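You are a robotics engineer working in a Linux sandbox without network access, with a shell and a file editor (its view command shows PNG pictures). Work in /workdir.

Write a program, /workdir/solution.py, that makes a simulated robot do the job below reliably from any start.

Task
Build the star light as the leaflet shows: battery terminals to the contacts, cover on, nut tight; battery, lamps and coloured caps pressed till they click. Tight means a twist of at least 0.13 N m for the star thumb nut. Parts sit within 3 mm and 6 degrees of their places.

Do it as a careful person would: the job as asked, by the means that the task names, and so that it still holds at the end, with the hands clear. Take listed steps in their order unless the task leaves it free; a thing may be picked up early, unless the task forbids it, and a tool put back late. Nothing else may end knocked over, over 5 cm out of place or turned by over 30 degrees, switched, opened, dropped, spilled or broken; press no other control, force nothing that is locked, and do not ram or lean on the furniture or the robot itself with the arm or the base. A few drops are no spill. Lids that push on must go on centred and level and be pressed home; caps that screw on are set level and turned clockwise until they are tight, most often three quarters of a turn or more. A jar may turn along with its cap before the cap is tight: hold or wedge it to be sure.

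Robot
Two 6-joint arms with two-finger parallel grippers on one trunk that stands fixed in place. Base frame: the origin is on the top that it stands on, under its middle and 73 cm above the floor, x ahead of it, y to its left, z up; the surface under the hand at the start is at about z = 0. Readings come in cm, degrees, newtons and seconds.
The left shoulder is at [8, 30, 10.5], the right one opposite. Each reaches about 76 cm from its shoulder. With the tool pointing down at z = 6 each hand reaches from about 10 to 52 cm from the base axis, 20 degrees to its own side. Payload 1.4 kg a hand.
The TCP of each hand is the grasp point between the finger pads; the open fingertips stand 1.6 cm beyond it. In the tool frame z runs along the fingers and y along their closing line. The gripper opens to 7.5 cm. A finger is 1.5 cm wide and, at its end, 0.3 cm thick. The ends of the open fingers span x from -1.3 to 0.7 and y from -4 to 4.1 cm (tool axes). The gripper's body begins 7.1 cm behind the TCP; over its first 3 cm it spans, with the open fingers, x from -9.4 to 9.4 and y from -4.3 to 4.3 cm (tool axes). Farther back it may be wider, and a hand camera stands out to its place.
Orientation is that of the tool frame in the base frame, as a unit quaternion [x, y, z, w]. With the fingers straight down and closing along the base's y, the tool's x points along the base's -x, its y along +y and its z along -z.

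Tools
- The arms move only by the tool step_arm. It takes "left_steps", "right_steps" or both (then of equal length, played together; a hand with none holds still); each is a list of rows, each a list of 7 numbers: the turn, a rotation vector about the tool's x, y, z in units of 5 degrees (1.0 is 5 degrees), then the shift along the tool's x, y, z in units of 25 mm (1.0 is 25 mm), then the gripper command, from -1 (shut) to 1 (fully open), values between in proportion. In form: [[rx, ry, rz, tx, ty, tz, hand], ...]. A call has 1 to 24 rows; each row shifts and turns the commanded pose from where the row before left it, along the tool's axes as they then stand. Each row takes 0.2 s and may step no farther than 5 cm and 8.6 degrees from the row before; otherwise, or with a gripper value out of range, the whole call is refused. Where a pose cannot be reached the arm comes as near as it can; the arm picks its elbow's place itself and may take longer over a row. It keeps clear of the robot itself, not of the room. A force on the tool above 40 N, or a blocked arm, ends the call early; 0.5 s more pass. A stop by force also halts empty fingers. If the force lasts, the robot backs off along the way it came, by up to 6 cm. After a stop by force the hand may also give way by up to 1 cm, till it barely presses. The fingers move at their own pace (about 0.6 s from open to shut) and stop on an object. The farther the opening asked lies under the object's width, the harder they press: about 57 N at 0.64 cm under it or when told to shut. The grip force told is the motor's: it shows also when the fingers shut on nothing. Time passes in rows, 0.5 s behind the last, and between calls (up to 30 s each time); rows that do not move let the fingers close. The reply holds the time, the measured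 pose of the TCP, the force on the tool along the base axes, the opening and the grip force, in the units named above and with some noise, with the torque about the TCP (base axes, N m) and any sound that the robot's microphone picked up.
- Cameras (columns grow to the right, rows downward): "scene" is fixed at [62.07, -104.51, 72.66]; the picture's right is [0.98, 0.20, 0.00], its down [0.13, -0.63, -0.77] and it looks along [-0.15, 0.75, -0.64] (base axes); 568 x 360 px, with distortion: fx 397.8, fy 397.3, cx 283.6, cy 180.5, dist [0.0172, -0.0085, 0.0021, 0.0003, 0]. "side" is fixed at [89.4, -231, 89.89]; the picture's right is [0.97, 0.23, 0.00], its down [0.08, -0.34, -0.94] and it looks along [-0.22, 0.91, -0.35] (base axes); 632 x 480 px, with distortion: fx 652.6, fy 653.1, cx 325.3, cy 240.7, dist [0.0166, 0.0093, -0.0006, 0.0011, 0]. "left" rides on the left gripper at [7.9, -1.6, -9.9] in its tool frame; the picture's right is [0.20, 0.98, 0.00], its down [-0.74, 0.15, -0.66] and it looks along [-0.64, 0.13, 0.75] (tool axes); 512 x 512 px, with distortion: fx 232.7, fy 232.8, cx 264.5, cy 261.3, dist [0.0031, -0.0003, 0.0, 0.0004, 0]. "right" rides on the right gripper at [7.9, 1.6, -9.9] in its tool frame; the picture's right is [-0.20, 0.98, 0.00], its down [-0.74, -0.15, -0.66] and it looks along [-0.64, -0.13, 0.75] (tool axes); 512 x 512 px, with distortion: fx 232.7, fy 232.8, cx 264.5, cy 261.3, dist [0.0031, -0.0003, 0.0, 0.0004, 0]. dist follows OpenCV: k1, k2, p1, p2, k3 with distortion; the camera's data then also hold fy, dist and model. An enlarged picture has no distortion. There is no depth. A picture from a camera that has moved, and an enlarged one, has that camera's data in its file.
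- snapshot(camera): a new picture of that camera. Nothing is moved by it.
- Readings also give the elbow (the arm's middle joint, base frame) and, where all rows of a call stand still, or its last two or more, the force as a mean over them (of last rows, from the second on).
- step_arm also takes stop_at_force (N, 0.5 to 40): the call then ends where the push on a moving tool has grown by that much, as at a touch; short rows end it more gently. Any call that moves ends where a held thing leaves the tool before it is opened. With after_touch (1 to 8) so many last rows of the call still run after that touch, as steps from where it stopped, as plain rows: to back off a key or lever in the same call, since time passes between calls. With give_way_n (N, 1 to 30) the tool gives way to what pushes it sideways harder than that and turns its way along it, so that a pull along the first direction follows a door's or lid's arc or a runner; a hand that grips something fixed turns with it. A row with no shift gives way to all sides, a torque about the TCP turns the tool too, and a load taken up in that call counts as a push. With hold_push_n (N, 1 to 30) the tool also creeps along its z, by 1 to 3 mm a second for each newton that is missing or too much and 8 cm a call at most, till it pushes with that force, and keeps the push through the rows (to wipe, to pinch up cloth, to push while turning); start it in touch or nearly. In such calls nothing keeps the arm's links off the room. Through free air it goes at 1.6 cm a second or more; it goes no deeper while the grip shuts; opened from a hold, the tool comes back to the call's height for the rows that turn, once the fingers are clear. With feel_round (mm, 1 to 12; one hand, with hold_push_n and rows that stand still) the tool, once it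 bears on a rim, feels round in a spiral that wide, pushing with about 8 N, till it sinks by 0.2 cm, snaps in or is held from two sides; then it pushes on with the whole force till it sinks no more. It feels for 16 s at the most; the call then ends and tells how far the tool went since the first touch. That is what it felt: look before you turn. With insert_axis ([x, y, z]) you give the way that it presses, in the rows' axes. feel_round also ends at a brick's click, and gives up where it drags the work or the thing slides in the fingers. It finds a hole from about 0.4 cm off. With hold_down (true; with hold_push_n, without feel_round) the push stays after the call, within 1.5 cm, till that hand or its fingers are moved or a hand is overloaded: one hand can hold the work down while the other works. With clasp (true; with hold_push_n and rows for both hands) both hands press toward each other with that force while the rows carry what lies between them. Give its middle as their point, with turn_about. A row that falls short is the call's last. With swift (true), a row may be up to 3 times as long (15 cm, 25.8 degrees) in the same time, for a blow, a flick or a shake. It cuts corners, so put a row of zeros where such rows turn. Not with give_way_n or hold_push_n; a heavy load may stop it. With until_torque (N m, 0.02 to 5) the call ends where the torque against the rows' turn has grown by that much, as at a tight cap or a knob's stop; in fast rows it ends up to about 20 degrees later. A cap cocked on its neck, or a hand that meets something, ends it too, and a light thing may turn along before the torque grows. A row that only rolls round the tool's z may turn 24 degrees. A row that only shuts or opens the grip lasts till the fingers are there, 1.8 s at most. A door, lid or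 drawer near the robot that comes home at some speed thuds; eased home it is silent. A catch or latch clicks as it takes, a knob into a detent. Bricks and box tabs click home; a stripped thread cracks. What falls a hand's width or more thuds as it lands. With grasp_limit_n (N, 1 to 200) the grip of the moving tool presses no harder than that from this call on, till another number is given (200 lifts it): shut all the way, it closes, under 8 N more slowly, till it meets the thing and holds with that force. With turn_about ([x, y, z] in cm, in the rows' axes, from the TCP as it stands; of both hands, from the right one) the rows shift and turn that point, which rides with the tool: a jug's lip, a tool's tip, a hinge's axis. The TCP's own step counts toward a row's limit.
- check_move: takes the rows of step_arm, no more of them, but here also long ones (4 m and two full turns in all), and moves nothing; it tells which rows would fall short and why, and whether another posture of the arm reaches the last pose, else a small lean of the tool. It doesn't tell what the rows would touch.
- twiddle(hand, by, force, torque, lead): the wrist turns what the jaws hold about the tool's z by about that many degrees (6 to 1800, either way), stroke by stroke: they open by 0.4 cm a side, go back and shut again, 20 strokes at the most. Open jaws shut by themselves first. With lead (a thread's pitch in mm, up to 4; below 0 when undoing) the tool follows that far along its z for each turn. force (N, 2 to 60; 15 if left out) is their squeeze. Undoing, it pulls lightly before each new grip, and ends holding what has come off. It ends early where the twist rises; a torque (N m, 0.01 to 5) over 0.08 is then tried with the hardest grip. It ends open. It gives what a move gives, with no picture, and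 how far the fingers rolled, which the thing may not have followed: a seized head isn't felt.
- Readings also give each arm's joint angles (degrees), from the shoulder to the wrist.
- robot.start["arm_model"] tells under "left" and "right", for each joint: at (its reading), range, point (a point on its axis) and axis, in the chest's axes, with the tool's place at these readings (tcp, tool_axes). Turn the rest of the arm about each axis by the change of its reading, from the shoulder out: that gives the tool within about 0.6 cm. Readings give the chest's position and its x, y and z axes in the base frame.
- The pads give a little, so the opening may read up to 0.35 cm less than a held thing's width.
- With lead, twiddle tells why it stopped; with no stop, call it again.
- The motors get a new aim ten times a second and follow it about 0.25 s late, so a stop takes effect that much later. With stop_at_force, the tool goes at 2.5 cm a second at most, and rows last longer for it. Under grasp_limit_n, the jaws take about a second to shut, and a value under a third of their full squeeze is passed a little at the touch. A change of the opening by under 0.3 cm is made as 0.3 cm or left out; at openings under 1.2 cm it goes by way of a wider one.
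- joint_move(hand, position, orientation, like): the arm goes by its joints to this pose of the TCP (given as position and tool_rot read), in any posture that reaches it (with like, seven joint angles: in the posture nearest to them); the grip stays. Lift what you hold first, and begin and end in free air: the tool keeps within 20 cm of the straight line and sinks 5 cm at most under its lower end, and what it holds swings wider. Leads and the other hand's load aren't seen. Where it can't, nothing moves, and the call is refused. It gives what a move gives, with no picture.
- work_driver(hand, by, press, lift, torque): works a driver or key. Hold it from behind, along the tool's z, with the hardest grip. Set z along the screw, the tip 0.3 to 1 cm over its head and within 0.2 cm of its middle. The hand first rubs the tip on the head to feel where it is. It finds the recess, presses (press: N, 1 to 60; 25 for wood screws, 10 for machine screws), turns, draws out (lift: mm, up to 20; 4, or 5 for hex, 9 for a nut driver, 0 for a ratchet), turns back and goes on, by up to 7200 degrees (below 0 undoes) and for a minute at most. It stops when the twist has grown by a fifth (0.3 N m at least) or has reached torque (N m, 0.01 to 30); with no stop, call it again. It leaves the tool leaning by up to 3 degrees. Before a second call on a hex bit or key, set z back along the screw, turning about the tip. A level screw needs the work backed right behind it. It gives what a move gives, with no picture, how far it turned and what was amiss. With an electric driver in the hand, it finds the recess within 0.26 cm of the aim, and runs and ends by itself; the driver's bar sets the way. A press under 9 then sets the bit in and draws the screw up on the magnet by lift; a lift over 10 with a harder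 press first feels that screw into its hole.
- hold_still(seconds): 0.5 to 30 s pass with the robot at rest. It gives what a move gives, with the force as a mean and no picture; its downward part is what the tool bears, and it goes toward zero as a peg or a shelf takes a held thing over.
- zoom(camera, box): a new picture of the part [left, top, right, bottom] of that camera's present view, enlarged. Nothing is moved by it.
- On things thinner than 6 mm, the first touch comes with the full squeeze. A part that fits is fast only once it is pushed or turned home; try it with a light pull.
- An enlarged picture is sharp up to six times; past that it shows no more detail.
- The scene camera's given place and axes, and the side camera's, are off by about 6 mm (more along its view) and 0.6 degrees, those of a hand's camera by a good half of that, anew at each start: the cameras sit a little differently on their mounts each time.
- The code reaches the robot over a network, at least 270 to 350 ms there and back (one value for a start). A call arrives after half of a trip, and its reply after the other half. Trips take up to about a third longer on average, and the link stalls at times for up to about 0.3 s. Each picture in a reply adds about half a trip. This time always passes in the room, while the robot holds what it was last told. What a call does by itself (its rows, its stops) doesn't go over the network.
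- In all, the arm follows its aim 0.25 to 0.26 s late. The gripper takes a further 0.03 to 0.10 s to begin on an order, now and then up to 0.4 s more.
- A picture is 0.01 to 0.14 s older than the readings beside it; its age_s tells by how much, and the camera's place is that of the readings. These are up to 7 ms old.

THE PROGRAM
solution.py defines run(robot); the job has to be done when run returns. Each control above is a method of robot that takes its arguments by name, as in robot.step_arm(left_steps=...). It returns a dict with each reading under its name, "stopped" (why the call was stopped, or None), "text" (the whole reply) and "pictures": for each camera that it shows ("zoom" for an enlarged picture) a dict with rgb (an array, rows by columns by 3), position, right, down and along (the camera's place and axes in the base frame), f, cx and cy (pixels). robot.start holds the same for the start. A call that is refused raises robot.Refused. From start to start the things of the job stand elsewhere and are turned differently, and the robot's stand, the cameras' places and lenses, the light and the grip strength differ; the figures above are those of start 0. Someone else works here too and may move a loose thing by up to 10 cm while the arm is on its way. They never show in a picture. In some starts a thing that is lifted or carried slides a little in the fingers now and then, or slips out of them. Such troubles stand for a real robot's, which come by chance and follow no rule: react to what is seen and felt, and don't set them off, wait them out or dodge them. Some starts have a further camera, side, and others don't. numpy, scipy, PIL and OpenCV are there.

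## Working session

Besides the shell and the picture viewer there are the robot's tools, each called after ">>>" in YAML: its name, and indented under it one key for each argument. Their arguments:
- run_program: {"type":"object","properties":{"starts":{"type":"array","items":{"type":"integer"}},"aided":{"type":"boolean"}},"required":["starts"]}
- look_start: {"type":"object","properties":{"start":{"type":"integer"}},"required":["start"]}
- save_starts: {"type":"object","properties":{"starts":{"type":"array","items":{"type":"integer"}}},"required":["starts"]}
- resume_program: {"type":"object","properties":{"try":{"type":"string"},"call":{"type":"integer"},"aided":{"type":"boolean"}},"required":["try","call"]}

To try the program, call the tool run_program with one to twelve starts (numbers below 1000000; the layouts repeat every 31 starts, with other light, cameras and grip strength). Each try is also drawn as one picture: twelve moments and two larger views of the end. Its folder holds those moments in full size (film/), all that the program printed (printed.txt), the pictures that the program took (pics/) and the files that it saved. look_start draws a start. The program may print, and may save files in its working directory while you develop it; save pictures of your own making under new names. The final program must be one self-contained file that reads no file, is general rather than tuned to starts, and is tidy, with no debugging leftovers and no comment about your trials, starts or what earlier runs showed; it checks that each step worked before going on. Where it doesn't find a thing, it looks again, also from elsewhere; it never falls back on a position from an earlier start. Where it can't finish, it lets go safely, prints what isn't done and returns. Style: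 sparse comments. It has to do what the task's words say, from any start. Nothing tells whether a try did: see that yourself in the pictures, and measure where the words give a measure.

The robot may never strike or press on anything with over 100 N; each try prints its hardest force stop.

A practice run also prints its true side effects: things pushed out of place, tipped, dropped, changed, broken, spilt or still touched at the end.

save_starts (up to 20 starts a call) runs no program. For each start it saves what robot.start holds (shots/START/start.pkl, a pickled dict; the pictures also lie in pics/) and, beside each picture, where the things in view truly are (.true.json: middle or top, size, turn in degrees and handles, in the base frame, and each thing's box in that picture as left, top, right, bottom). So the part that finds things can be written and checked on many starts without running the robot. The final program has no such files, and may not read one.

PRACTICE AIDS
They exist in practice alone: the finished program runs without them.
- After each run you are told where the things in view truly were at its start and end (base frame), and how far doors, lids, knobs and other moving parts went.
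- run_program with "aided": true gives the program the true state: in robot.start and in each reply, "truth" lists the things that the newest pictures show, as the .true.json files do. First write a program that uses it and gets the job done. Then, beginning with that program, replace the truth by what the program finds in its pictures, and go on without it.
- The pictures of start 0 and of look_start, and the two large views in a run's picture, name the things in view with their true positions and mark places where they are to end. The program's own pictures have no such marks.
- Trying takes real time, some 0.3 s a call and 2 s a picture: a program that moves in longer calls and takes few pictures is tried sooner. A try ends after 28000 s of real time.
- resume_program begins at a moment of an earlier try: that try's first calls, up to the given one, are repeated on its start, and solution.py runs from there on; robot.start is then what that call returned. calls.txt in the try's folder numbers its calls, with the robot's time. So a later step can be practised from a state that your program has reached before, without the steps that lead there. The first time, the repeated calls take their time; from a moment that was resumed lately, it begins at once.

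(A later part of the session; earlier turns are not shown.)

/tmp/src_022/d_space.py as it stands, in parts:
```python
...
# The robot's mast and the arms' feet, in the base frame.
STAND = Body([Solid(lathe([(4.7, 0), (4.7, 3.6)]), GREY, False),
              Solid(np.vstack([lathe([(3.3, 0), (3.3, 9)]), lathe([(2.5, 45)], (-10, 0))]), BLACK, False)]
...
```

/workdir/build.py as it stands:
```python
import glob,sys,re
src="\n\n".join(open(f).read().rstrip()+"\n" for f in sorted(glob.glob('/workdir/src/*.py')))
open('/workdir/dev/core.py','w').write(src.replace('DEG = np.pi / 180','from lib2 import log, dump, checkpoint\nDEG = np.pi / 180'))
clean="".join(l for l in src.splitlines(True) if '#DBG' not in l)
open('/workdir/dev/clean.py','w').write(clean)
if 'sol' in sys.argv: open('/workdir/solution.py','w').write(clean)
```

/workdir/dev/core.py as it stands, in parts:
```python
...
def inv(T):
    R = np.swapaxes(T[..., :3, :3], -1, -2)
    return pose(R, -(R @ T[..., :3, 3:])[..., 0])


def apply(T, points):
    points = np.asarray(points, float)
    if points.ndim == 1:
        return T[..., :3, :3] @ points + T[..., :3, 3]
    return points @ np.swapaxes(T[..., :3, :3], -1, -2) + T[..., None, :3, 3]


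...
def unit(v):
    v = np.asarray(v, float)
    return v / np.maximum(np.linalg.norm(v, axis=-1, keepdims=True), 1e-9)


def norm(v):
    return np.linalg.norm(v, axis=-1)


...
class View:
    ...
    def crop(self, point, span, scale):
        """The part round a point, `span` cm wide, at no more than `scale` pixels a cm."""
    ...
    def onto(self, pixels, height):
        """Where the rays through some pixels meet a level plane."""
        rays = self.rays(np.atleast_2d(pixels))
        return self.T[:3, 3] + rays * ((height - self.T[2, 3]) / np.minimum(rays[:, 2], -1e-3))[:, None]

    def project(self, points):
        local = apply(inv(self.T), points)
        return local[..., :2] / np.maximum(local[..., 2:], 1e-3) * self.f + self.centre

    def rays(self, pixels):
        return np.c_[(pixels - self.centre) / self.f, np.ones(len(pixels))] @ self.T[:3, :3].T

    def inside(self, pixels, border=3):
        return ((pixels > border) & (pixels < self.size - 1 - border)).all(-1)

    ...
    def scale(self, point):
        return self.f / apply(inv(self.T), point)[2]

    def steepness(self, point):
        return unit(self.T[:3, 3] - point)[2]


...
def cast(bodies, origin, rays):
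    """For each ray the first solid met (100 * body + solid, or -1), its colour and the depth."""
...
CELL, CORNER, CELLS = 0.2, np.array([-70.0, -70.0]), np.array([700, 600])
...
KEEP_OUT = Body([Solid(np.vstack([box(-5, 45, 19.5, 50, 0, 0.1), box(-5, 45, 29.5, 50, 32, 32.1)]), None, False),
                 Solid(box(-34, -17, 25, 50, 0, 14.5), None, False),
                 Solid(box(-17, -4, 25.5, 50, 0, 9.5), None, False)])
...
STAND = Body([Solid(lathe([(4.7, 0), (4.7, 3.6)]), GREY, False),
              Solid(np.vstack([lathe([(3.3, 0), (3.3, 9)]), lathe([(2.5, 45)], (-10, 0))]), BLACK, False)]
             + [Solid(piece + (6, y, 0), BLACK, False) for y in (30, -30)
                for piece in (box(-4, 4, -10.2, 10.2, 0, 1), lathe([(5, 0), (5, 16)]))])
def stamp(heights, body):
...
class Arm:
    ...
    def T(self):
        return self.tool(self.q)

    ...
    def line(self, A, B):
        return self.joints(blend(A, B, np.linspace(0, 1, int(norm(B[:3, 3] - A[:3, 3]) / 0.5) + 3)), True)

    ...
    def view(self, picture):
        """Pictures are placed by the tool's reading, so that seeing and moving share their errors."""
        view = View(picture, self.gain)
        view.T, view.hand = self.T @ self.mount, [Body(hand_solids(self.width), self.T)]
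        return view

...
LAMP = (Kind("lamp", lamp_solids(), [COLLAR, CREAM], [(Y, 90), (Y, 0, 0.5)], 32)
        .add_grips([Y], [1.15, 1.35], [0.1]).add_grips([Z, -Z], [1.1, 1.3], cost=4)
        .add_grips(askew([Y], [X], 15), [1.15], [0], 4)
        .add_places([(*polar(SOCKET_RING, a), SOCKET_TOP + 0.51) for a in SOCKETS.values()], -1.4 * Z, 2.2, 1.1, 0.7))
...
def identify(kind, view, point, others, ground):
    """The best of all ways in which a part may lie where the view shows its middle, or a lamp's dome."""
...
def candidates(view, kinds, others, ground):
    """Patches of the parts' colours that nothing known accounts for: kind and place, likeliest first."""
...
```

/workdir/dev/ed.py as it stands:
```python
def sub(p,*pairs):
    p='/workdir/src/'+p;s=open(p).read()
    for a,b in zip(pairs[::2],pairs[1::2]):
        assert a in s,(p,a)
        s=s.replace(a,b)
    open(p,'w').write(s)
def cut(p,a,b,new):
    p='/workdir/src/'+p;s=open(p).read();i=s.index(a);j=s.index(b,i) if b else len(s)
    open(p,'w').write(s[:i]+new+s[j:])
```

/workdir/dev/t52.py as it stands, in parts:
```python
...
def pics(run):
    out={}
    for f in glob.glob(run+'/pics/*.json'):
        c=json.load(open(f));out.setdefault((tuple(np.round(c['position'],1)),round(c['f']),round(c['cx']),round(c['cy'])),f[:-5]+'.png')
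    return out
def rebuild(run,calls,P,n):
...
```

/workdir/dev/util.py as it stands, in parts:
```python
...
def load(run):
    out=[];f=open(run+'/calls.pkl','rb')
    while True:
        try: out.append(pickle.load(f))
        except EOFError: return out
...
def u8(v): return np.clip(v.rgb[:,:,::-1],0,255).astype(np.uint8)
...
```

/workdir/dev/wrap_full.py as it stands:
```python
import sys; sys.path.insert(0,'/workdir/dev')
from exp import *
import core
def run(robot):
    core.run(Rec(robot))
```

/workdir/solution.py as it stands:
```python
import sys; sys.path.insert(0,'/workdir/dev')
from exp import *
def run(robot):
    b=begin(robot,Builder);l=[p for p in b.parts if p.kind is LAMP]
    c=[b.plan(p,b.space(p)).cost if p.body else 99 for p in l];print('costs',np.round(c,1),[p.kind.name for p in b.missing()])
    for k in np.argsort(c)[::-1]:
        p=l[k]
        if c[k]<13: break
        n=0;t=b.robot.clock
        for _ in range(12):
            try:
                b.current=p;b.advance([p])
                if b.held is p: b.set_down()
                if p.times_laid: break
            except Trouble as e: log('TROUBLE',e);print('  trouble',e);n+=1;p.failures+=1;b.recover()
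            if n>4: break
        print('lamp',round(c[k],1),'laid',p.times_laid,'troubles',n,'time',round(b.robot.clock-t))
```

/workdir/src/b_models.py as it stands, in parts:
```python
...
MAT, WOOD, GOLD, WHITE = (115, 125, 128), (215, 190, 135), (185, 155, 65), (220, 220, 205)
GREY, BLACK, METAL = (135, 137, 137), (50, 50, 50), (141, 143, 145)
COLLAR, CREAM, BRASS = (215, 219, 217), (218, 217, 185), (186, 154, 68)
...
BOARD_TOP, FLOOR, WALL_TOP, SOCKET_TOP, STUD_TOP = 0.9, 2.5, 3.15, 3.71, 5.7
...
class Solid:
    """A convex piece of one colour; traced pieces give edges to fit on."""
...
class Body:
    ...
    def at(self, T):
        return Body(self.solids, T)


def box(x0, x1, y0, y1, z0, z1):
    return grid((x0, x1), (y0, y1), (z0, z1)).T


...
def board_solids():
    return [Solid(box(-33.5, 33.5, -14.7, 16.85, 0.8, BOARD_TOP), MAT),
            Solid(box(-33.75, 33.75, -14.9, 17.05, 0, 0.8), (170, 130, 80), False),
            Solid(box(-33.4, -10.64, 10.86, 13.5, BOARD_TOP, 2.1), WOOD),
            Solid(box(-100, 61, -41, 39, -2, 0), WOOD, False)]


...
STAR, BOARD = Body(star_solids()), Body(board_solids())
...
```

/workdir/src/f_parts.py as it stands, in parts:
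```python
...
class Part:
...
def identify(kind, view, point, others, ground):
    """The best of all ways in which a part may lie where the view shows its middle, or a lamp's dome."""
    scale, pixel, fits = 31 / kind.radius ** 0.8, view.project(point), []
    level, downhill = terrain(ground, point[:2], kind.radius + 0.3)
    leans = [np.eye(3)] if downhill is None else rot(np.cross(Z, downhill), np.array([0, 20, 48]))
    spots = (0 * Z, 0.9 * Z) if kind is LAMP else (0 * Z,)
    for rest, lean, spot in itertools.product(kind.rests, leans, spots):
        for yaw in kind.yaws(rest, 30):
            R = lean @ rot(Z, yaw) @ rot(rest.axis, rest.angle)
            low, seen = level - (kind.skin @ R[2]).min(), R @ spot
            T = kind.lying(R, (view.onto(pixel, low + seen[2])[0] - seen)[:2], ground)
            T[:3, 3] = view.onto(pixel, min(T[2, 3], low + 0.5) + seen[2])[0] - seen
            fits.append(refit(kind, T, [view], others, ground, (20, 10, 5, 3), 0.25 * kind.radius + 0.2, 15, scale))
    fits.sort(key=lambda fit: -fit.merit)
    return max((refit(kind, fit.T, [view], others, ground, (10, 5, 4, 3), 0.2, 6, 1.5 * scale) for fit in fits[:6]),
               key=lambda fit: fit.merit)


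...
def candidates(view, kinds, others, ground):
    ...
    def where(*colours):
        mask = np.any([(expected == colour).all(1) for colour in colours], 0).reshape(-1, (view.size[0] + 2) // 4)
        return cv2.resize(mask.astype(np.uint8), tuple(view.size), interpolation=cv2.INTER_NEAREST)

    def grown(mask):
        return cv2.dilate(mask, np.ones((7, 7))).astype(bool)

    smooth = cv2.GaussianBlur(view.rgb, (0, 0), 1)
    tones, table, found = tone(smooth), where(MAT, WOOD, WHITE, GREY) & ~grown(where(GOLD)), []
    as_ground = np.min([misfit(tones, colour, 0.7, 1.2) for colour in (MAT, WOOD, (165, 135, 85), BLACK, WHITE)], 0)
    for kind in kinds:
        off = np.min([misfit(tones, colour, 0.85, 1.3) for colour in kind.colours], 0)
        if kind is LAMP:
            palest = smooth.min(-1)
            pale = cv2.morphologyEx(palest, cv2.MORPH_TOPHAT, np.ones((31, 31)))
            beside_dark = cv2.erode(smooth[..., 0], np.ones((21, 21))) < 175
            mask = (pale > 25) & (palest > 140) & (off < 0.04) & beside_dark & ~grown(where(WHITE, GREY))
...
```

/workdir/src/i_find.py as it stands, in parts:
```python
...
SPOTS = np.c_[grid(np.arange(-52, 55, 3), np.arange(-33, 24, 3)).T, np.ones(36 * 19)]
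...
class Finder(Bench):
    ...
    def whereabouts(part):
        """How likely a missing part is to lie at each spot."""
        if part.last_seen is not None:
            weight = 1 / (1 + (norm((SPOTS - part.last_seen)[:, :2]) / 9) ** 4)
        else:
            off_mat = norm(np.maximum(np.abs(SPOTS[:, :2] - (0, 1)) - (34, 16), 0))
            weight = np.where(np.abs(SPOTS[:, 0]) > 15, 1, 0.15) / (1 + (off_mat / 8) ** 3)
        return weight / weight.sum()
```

```bash
cd /workdir; cat dev/t52.py; cat dev/exp.py; cat dev/lib2.py | head -80
```

```text
from util import *
import re
def pics(run):
    out={}
    for f in glob.glob(run+'/pics/*.json'):
        c=json.load(open(f));out.setdefault((tuple(np.round(c['position'],1)),round(c['f']),round(c['cx']),round(c['cy'])),f[:-5]+'.png')
    return out
def rebuild(run,calls,P,n):
    cps=sorted(int(f.split('/cp')[-1][:-4]) for f in glob.glob(run+'/cp*.pkl'))
    if not cps: return None
    st=pickle.load(open(f"{run}/cp{min([c for c in cps if c>=n],default=cps[-1])}.pkl",'rb'))
    arm=Arm.__new__(Arm);vars(arm).update(st['arm'])
    arm.reply=[c[3] for c in calls if c[0]<=n and 'right_position' in c[3]][-1]
    c=[c for c in calls if c[0]==n][0][3]['pictures'];c=c.get('zoom',c.get('right'))
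    if c is None: return None
    f=P.get((tuple(np.round(c['position'],1)),round(c['f']),round(c['cx']),round(c['cy'])))
    if not f: return None
    v=arm.view(dict(c,rgb=cv2.imread(f)[:,:,::-1]))
    prev=pickle.load(open(f"{run}/cp{max([c for c in cps if c<=n],default=cps[0])}.pkl",'rb'))
    kinds=(BATTERY, COVER, NUT, *[LAMP] * 5, *CAPS.values())
    return v,st.get('star',np.eye(4)),[(k.name,d['body']) for k,d in zip(kinds,prev['parts']) if d['body'] is not None and d.get('place') is not None]
if __name__=='__main__':
    data=[]
    for run in sorted(glob.glob('/workdir/runs/0[23]*')):
        if int(run.split('/')[-1][:3])<22 or not os.path.exists(run+'/log.txt'): continue
        txt=open(run+'/log.txt').read();calls=load(run);P=pics(run)
        for m in re.finditer(r'\[(\d+) \d+s\] (?:cand lamp \[(.*?)\] \D+ (\S+)|confirm lamp (\S+) (\S+) \[.*?\] \[(.*?)\])',txt):
            n=int(m[1]);merit=float(m[3]) if m[3] else max(float(m[4]),float(m[5]))
            if '030_start15' in run and n>70: continue
            if not m[3] and merit>.45: continue
            r=rebuild(run,calls,P,n)
            if r is None: print('miss',run,n);continue
            v,star,placed=r;p=np.array((m[2] or m[6]).split(),float)
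            c=v.crop(p,9,60)
            if c is None: continue
            data.append(dict(name=f"{run[14:].replace('_start','s')}:{n}",rgb=np.clip(c.rgb,0,255).astype(np.uint8),T=c.T,f=c.f,centre=c.centre,tool=v.hand[0].T,gap=[c for c in calls if c[0]<=n and 'right_position' in c[3]][-1][3]['right_grip_width'],star=star,placed=placed,p=p,merit=merit,cand=bool(m[3])))
    pickle.dump(data,open('/workdir/dev/lampset.pkl','wb'));print(len(data))
    ims=[]
    for i,d in enumerate(data):
        im=cv2.resize(d['rgb'][:,:,::-1],(110,110),interpolation=cv2.INTER_AREA).copy();cv2.putText(im,f"{i} {d['merit']:.2f}",(1,11),0,.42,(0,0,255),1);ims.append(im)
    while len(ims)%16: ims.append(ims[0]*0)
    cv2.imwrite('/workdir/m.png',np.vstack([np.hstack(ims[i:i+16]) for i in range(0,len(ims),16)]))
from lib2 import *
from core import *
import lib2
def show(b,tag,T,pt=np.array([0,0,1.])):
    a=b.arm;log(tag,'miss',a.miss(T,pt),'rot',untwist(inv(T)@a.T)[3:],'F',a.reading('ft_force'),'w',a.width)
def text(b): log('   TEXT',b.arm.reply['text'].replace('\n',' | ')[:900]);log('   KEYS',list(b.arm.reply))
def snap(b,tag,p,span=10):
    import cv2,util
    v=b.arm.zoom(np.array(p,float),span);cv2.imwrite(f'd{lib2.REC.n-1:04d}_{tag}.jpg',util.u8(v));return v
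def side(b,tag,p,cam='scene',half=30):
    import cv2
    v=View(b.robot.start['pictures'][cam]|{'rgb':np.zeros((360,568,3),np.uint8)});x,y=v.project(apply(b.arm.kit,np.array(p,float)))
    r=b.robot.zoom(camera=cam,box=[int(x-half*1.5),int(y-half),int(x+half*1.5),int(y+half)]);cv2.imwrite(f'd{lib2.REC.n-1:04d}_{tag}.jpg',r['pictures']['zoom']['rgb'][:,:,::-1])
def fetch(b,part,goals):
    for _ in range(4):
        if b.pick(part,goals): return
        b.set_down(goals)
def begin(robot,cls):
    robot=Rec(robot);b=robot.bench=cls(robot)
    b.park_other_arm();b.calibrate();b.survey(lambda: not b.missing());checkpoint(b,'surveyed');return b
def tx(b): 
    r=b.arm.reply;log('   R',{k.replace('right_',''):v for k,v in r.items() if not k.startswith('left') and k not in('truth','text','pictures','chest position','chest axes','right_elbow','right_tool_rot','clock','right_ft_force','right_position')})
def truth(b,*names):
    r=b.robot.snapshot(camera='right');t=r.get('truth')
    if isinstance(t,dict): t=sum((v for v in t.values() if isinstance(v,list)),[])
    log('   TRUTH',[(x['name'][-9:],x['centre'],x['yaw'],x['tilt']) for x in t if any(n in x['name'] for n in names) and abs(x['centre'][0]-42.5)<13 and abs(x['centre'][1]+18)<13])
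def far(b,*names):
    r=b.robot.snapshot(camera='right');t=r.get('truth')
    if isinstance(t,dict): t=sum((v for v in t.values() if isinstance(v,list)),[])
    log('   TRUTH',[(x['name'][:6],x['centre'],x['yaw'],x['tilt']) for x in t or [] if any(n in x['name'] for n in names)])
def near(b,name,p):
    """true thing of that name nearest the kit point p, in the true kit frame"""
    r=b.robot.snapshot(camera='right');t=r.get('truth')
    if isinstance(t,dict): t=sum((v for v in t.values() if isinstance(v,list)),[])
    K=inv(pose(rot(Z,-45),(42.54,-18.26,0)));c=[x for x in t or [] if name in x['name']]
    if not c: return None
    x=min(c,key=lambda x:norm(apply(K,np.array(x['centre']))-p))
    return apply(K,np.array(x['centre'])),x['yaw']+45,x['tilt'],{k:v for k,v in x.items() if k not in('name','centre','yaw','tilt','box','size')}
import sys,pickle,time,os
sys.path[:0]=['/workdir/dev']
import numpy as np
np.set_printoptions(suppress=True,linewidth=250,precision=2)
_log=None;REC=None
def log(*a):
    global _log
    if REC is None:
        if os.environ.get('V'): print(*a)
        return
    if _log is None: _log=open('log.txt','w')
    print(f'[{REC.n-1} {REC.clock:.0f}s]',*a,file=_log,flush=True)
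def dump(v,name,bodies,others,**kw):
    if REC is None: return
    import cv2,util
    im=util.draw(v,bodies,others,1,step=6);cv2.imwrite(f'd{REC.n-1:04d}_{name}.jpg',im)
    pickle.dump(dict(kw,png=cv2.imencode('.png',util.u8(v))[1],T=v.T,f=v.f,centre=v.centre,tool=v.hand[0].T,gap=REC.gap,gain=REC.bench.arm.gain,bodies=[b.T for b in bodies],parts=[(p.kind.name,p.body and p.body.T) for p in REC.bench.parts]),open(f'd{REC.n-1:04d}_{name}.pkl','wb'))
class Rec:
    """wraps robot, records all replies (pictures lie in pics/)"""
    def __init__(s,robot):
        global REC
        REC=s;s.robot=robot;s.start=robot.start;s.Refused=robot.Refused;s.n=0;s.f=open('calls.pkl','wb');s.clock=0;s.gap=7.5;s.save('start',{},robot.start)
    def save(s,name,kw,r):
        d={k:v for k,v in r.items() if k!='pictures'};d['pictures']={k:{a:b for a,b in v.items() if a!='rgb'} for k,v in r.get('pictures',{}).items()}
        pickle.dump((s.n,name,kw,d),s.f);s.f.flush();s.n+=1;s.last=r;s.clock=r.get('clock',s.clock);s.gap=r.get('right_grip_width',s.gap)
        if r.get('stopped'): log('   STOP',name,r['stopped'])
        for k,v in r.items():
            if 'sound' in k or 'hear' in k or 'micro' in k: log('   SOUND',k,v)
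    def __getattr__(s,name):
        def call(**kw):
            r=getattr(s.robot,name)(**kw);s.save(name,kw,r);return r
        return call
def checkpoint(b,tag=''):
    if REC is None: return
    a,c=b.arm,b.calibration
    st=dict(n=REC.n,start=REC.start,arm={k:v for k,v in vars(a).items() if k not in('robot',)},cal={k:v for k,v in vars(c).items() if k!='arm'},
        parts=[{k:(v.T if k=='body' and v else v) for k,v in vars(p).items() if k!='kind'} for p in b.parts],held=b.held and b.parts.index(b.held),perches=b.perches,lookouts=None,star=b.star.T)
    st['start']={**REC.start,'pictures':{k:{**v,'rgb':np.zeros(v['rgb'].shape[:2]+(0,),np.uint8)} for k,v in REC.start['pictures'].items()}}
    pickle.dump(st,open(f'cp{REC.n-1}.pkl','wb'));log('CHECKPOINT',tag)
def restore(robot,cls,path,n=None):
    import core
    st=pickle.load(open(path,'rb'));r=Rec(robot);r.start=st['start'];r.n=st['n'] if n is None else n+1;b=r.bench=cls(r);vars(b.arm).update(st['arm'])
    if 'right_position' in robot.start: b.arm.reply=robot.start
    b.calibration=core.Calibration.__new__(core.Calibration);vars(b.calibration).update(st['cal'],arm=b.arm)
    for p,d in zip(b.parts,st['parts']):
        vars(p).update(d);p.body=None if d['body'] is None else p.kind.shape.at(d['body'])
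        if p.place is not None: p.place=min(p.kind.places,key=lambda x:np.abs(x-p.place).sum())
    b.held=None if st['held'] is None else b.parts[st['held']];b.perches=st['perches'];b.lookouts=st['lookouts'];b.star=core.STAR.at(st.get('star',np.eye(4)));b.lay_ground()
    return b
```

```bash
cd /workdir; cat > dev/t70.py <<'EOF'
from t52 import *
ims=[]
for run in sys.argv[1:]:
    run='/workdir/runs/'+run;calls=load(run);P=pics(run);s=8
    xs,ys=np.arange(-48,42,1/s),np.arange(24,-22,-1/s)
    pts=np.stack([*np.meshgrid(xs,ys),np.full((len(ys),len(xs)),.9)],-1).reshape(-1,3);st=[]
    for c in calls:
        if c[1]=='snapshot' and c[0]<150:
            r=rebuild(run,calls,P,c[0])
            if r is None: continue
            v=r[0];px=v.project(pts);ok=v.inside(px)&(apply(inv(v.T),pts)[:,2]>3)&(px[:,1]<240)
            w=ok*v.f/norm(pts-v.T[:3,3])*unit(v.T[:3,3]-pts)[:,2]
            st.append((cv2.remap(v.rgb,px.reshape(len(ys),len(xs),2).astype(np.float32),None,cv2.INTER_LINEAR),w.reshape(len(ys),len(xs))))
    k=np.argmax([w for _,w in st],0);im=np.take_along_axis(np.array([i for i,_ in st]),k[None,...,None],0)[0]
    im=np.clip(im,0,255).astype(np.uint8)[:,:,::-1].copy();im[np.max([w for _,w in st],0)==0]=0
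    for x in range(-45,42,5): cv2.putText(im,str(x),(int((x+48)*s)-8,12),0,.35,(0,0,255));cv2.line(im,(int((x+48)*s),14),(int((x+48)*s),20),(0,0,255))
    for y in range(-20,24,5): cv2.putText(im,str(y),(0,int((24-y)*s)+3),0,.35,(0,0,255));cv2.line(im,(22,int((24-y)*s)),(28,int((24-y)*s)),(0,0,255))
    ims.append(im)
cv2.imwrite('/workdir/m.png',np.vstack([np.hstack(ims[i:i+2]) for i in range(0,len(ims),2)]))
EOF
cd dev; python3 t70.py 038_start20 038_start27 038_start7 038_start17 038_start14 038_start30
```

```text
(no output)
```

View /workdir/m.png

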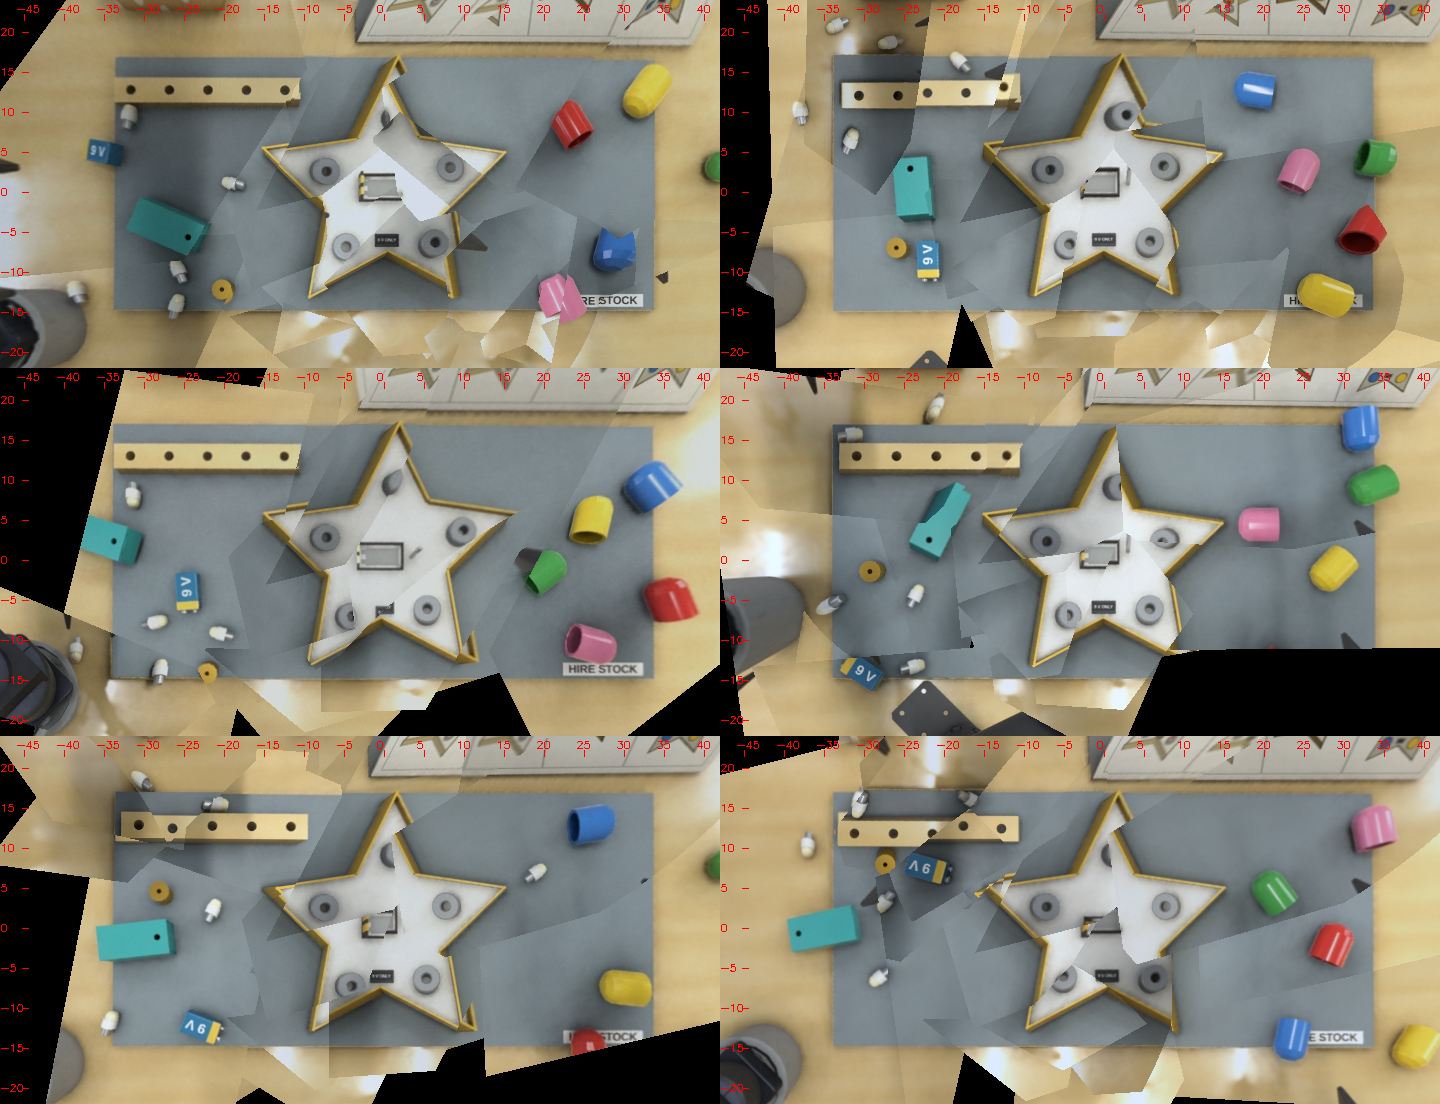

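```bash
cd /workdir; cat > /tmp/e2.py <<'EOF'
import sys; sys.path.insert(0,'/workdir/dev')
from ed import *
sub('b_models.py','''            Solid(box(-100, 61, -41, 39, -2, 0), WOOD, False)]''','''            Solid(box(22.3, 32.3, -14.3, -12.7, 0.8, BOARD_TOP + 0.01), WHITE, False),
            Solid(box(-100, 61, -41, 39, -2, 0), WOOD, False)]''')
EOF
python3 /tmp/e2.py; python3 build.py; cat > dev/t71.py <<'EOF'
from t52 import *
run='/workdir/runs/'+sys.argv[1];p=np.array(eval(sys.argv[2]));calls=load(run);P=pics(run)
st=pickle.load(open(sorted(glob.glob(run+'/cp*.pkl'))[0],'rb'));stand=STAND.at(inv(st['arm']['kit']))
ground=np.zeros(CELLS,np.float32)
for b in (STAR,BOARD,KEEP_OUT,stand): stamp(ground,b)
ims=[];others=[STAR,BOARD,stand]
for c in calls:
    if c[1]=='snapshot':
        r=rebuild(run,calls,P,c[0])
        if r is None: continue
        v=r[0];px=v.project(p)
        if not v.inside(px,10) or v.scale(p)<3: continue
        if cast(v.hand,v.T[:3,3],v.rays(px[None]))[0][0]>=0: continue
        cand=[q for k,q in candidates(v,[LAMP],others,ground) if norm(q-p)<3]
        f=identify(LAMP,v,cand[0] if cand else p+.8*Z,others,ground)
        print(c[0],'scale',round(v.scale(p),1),'steep',round(v.steepness(p),2),cand,round(f.merit,2),f.T[:3,3],f.T[:3,2])
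        cr=v.crop(p,12,60);im=cv2.resize(u8(cr),(240,240),interpolation=cv2.INTER_CUBIC);cv2.putText(im,str(c[0]),(1,14),0,.5,(0,0,255));ims.append(im)
ims=ims[:18]
while len(ims)%6: ims.append(ims[0]*0)
cv2.imwrite('/workdir/m.png',np.vstack([np.hstack(ims[i:i+6]) for i in range(0,len(ims),6)]))
EOF
cd dev; python3 t71.py 038_start20 "(-38.5,-12.6,.8)"
```

```text
23 scale 7.2 steep 0.68 [] 0.3 [-38.15 -12.63   1.27] [-0.37  0.9  -0.21]
44 scale 9.3 steep 0.66 [] 0.31 [-38.07 -12.02   1.57] [ 0.67  0.07 -0.74]
47 scale 6.2 steep 0.67 [] 0.32 [-38.3  -12.47   1.12] [-0.2   0.98 -0.04]
```

View /workdir/m.png

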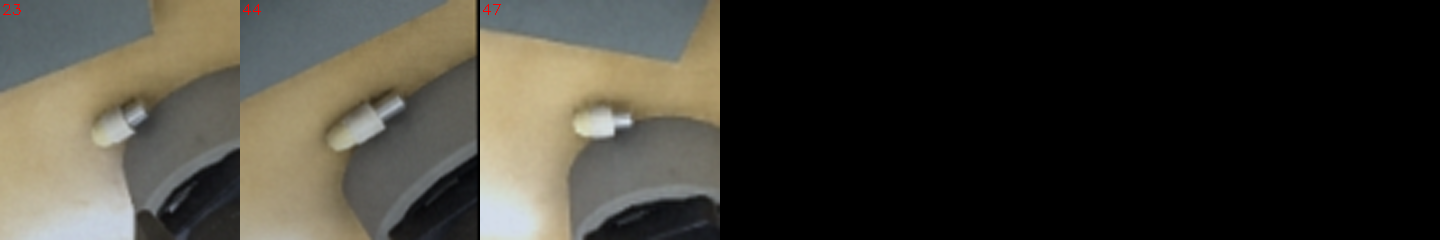

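```bash
cd /workdir; cat > /tmp/e3.py <<'EOF'
import sys; sys.path.insert(0,'/workdir/dev')
from ed import *
sub('b_models.py','''GREY, BLACK, METAL = (135, 137, 137), (50, 50, 50), (141, 143, 145)''','''GREY, SLATE, BLACK, METAL = (135, 137, 137), (110, 108, 103), (50, 50, 50), (141, 143, 145)''')
sub('d_space.py','''(4.7, 3.6)]), GREY, False)''','''(4.7, 3.6)]), SLATE, False)''')
sub('f_parts.py','''where(MAT, WOOD, WHITE, GREY) & ~grown''','''where(MAT, WOOD, WHITE, GREY, SLATE) & ~grown''')
sub('i_find.py','''        """How likely a missing part is to lie at each spot."""
        if part.last_seen is not None:
            weight = 1 / (1 + (norm((SPOTS - part.last_seen)[:, :2]) / 9) ** 4)
        else:
            off_mat = norm(np.maximum(np.abs(SPOTS[:, :2] - (0, 1)) - (34, 16), 0))
            weight = np.where(np.abs(SPOTS[:, 0]) > 15, 1, 0.15) / (1 + (off_mat / 8) ** 3)
        return weight / weight.sum()''','''        """How likely a missing part is to lie at each spot: first of all near where it was last seen."""
        off_mat = norm(np.maximum(np.abs(SPOTS[:, :2] - (0, 1)) - (34, 16), 0))
        weight = np.where(np.abs(SPOTS[:, 0]) > 15, 1, 0.15) / (1 + (off_mat / 8) ** 3)
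        if part.last_seen is not None:
            weight = 0.4 * part.searched * weight + 1 / (1 + (norm((SPOTS - part.last_seen)[:, :2]) / 9) ** 4)
        return weight / weight.sum()''')
EOF
python3 /tmp/e3.py; python3 build.py; cd dev; python3 t71.py 038_start20 "(-38.5,-12.6,.8)"; python3 t71.py 038_start7 "(-38.3,-11.4,.8)"
```

```text
23 scale 7.2 steep 0.68 [array([-37.95, -12.15,   1.67])] 0.38 [-38.09 -12.31   1.23] [-0.39  0.92  0.04]
44 scale 9.3 steep 0.66 [array([-37.94, -12.03,   1.67])] 0.31 [-38.03 -12.14   1.23] [-0.24  0.96  0.15]
47 scale 6.2 steep 0.67 [array([-37.65, -12.06,   1.67])] 0.3 [-37.94 -12.29   1.28] [-0.37  0.93 -0.04]
26 scale 9.7 steep 0.75 [array([-37.99, -11.14,   1.67])] 0.43 [-38.55 -11.37   0.78] [-0.08 -1.   -0.  ]
45 scale 12.7 steep 0.9 [array([-38.4 , -11.22,   1.67])] 0.46 [-38.51 -11.13   0.78] [-0.1  -0.99  0.  ]
```

```bash
cd /workdir; cat > /tmp/e4.py <<'EOF'
import sys; sys.path.insert(0,'/workdir/dev')
from ed import *
sub('f_parts.py','''            T[:3, 3] = view.onto(pixel, min(T[2, 3], low + 0.5) + seen[2])[0] - seen
''','''            beside_wall = T[2, 3] > low + 1.5
            T[:3, 3] = view.onto(pixel, (low if beside_wall else min(T[2, 3], low + 0.5)) + seen[2])[0] - seen
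''')
EOF
python3 /tmp/e4.py; python3 build.py; cd dev; python3 t71.py 038_start20 "(-38.5,-12.6,.8)"; python3 t71.py 038_start7 "(-38.3,-11.4,.8)"; cd ..;  ./L 038_start30 CHOOSE 200 | grep -v "lower\|  dip \|CHECKP\|fingers" | head -40
```

```text
23 scale 7.2 steep 0.68 [array([-37.95, -12.15,   1.67])] 0.41 [-38.63 -12.35   0.73] [-0.38  0.92 -0.01]
44 scale 9.3 steep 0.66 [array([-37.94, -12.03,   1.67])] 0.38 [-38.54 -12.38   0.73] [-0.28  0.95  0.11]
47 scale 6.2 steep 0.67 [array([-37.65, -12.06,   1.67])] 0.35 [-38.46 -12.4    0.77] [-0.12  0.99  0.04]
26 scale 9.7 steep 0.75 [array([-37.99, -11.14,   1.67])] 0.43 [-38.55 -11.37   0.78] [-0.08 -1.   -0.  ]
45 scale 12.7 steep 0.9 [array([-38.4 , -11.22,   1.67])] 0.46 [-38.51 -11.13   0.78] [-0.1  -0.99  0.  ]
[48 123s] CHOOSE lamp [19.48]
[52 142s] confirm lamp 0.55 0.58 [ 0.06 -0.09 -0.01 -1.11 -0.05 0.01] [-30.46 15.41 1.62] [-1. 0. 0.01]
[53 142s] confirm lamp 0.48 0.49 [ 0.13 0.02 -0.07 0.31 0.21 0. ] [-37.06 10.52 0.65] [-1. 0. 0.]
[54 142s] cand nut [-20.14 6.8 1.59] nut 0.28 0
[55 142s] confirm lamp 0.58 0.59 [ 0.04 0.04 -0.12 0.34 0.67 -0. ] [-17.77 14.98 1.6 ] [-0.93 -0.36 -0.01]
[55 142s] plan lamp 17.1 open 2.02 width 1.57 False tool z [-0.23 0.15 -0.96] y [-0.54 -0.84 -0. ] [ -0.01 -0.1 0.07 -3.87 -0.64 -14.12]
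[64 166s] at grip [ 0.03 -0.21 0.22] [-0.4 1.45 -0.09] [-3.2 -3.4 27.5]
[65 168s] deep [ 0.04 -0.06 0.69] [-6.2 -6.9 4.3]
[66 169s] closed 0.0 1.57 1.0 [0.31 0.46 0.86]
[66 169s] TROUBLE the lamp was not gripped
[71 176s] survey [ 53.62 36.13 50.36 78.52 90.49 -42.32] ['lamp']
[72 176s] confirm lamp 0.63 0.62 [ 0.02 0.21 0.06 0.18 -0.11 -0.01] [-30.27 15.28 1.66] [-1. 0. 0.01]
[73 176s] confirm lamp 0.53 0.56 [ 0.02 0.34 0.07 -0.25 -0.12 -0.01] [-36.72 10.4 0.76] [-1. 0. -0.]
[74 176s] cand lamp [-16.94 16.08 1.67] lamp 0.73 2
[74 176s] CHOOSE lamp [13.25]
[78 189s] confirm lamp 0.51 0.53 [ 0.2 -0.07 0. 0.35 0.12 -0.02] [-30.33 15.29 1.45] [-1. 0. 0.01]
[79 189s] confirm lamp 0.4 0.34 [ 0.11 -0.02 0.02 -0.15 0.05 0. ] [-36.71 10.37 0.64] [-1. 0. -0.]
[80 189s] confirm lamp 0.64 0.68 [ 0.13 0.01 -0.05 -1.09 0.17 0.12] [-17.2 16.09 1.36] [-0.71 -0.7 0. ]
[80 189s] plan lamp 16.2 open 2.57 width 1.57 False tool z [-0. 0. -1.] y [ 0.45 0.89 -0. ] [ -0.35 0.09 0.17 21.75 0.04 178.45]
[85 212s] confirm lamp 0.55 0.57 [-0.13 0.05 0.05 0.22 0.73 -0. ] [-17.1 16.18 1.4 ] [-0.71 -0.7 -0.01]
[85 212s] plan lamp 12.4 open 2.57 width 1.57 False tool z [-0. 0. -1.] y [ 0.46 0.89 -0. ] [-0.05 0.13 -0.07 -0. 0.15 0.54]
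[92 232s] at grip [-0.03 -0.34 -0.24] [ 0.82 -0.43 -0.19] [6. 5.5 0.1]
[93 234s] deep [-0.01 -0.15 -0.69] [5.6 4.6 5. ]
[95 238s] deep [-0.07 -0.16 -0.76] [ 0.1 -0.1 3.9]
[96 239s] closed 1.43 1.57 29.0 [ 0.04 -0.08 -0.78]
[97 240s] set down lamp 2.5 [-19. -5. 1.68] [-1. 0. 0.] [ 0.03 -0.08 -1. ] [-0.77 -0.64 0. ]
```

```bash
cd /workdir; cp dev/wrap_full.py solution.py; python3 -c "print([(n,n%31) for n in (51,58,48,46,44,38,42,47)])"
```

```text
[(51, 20), (58, 27), (48, 17), (46, 15), (44, 13), (38, 7), (42, 11), (47, 16)]
```

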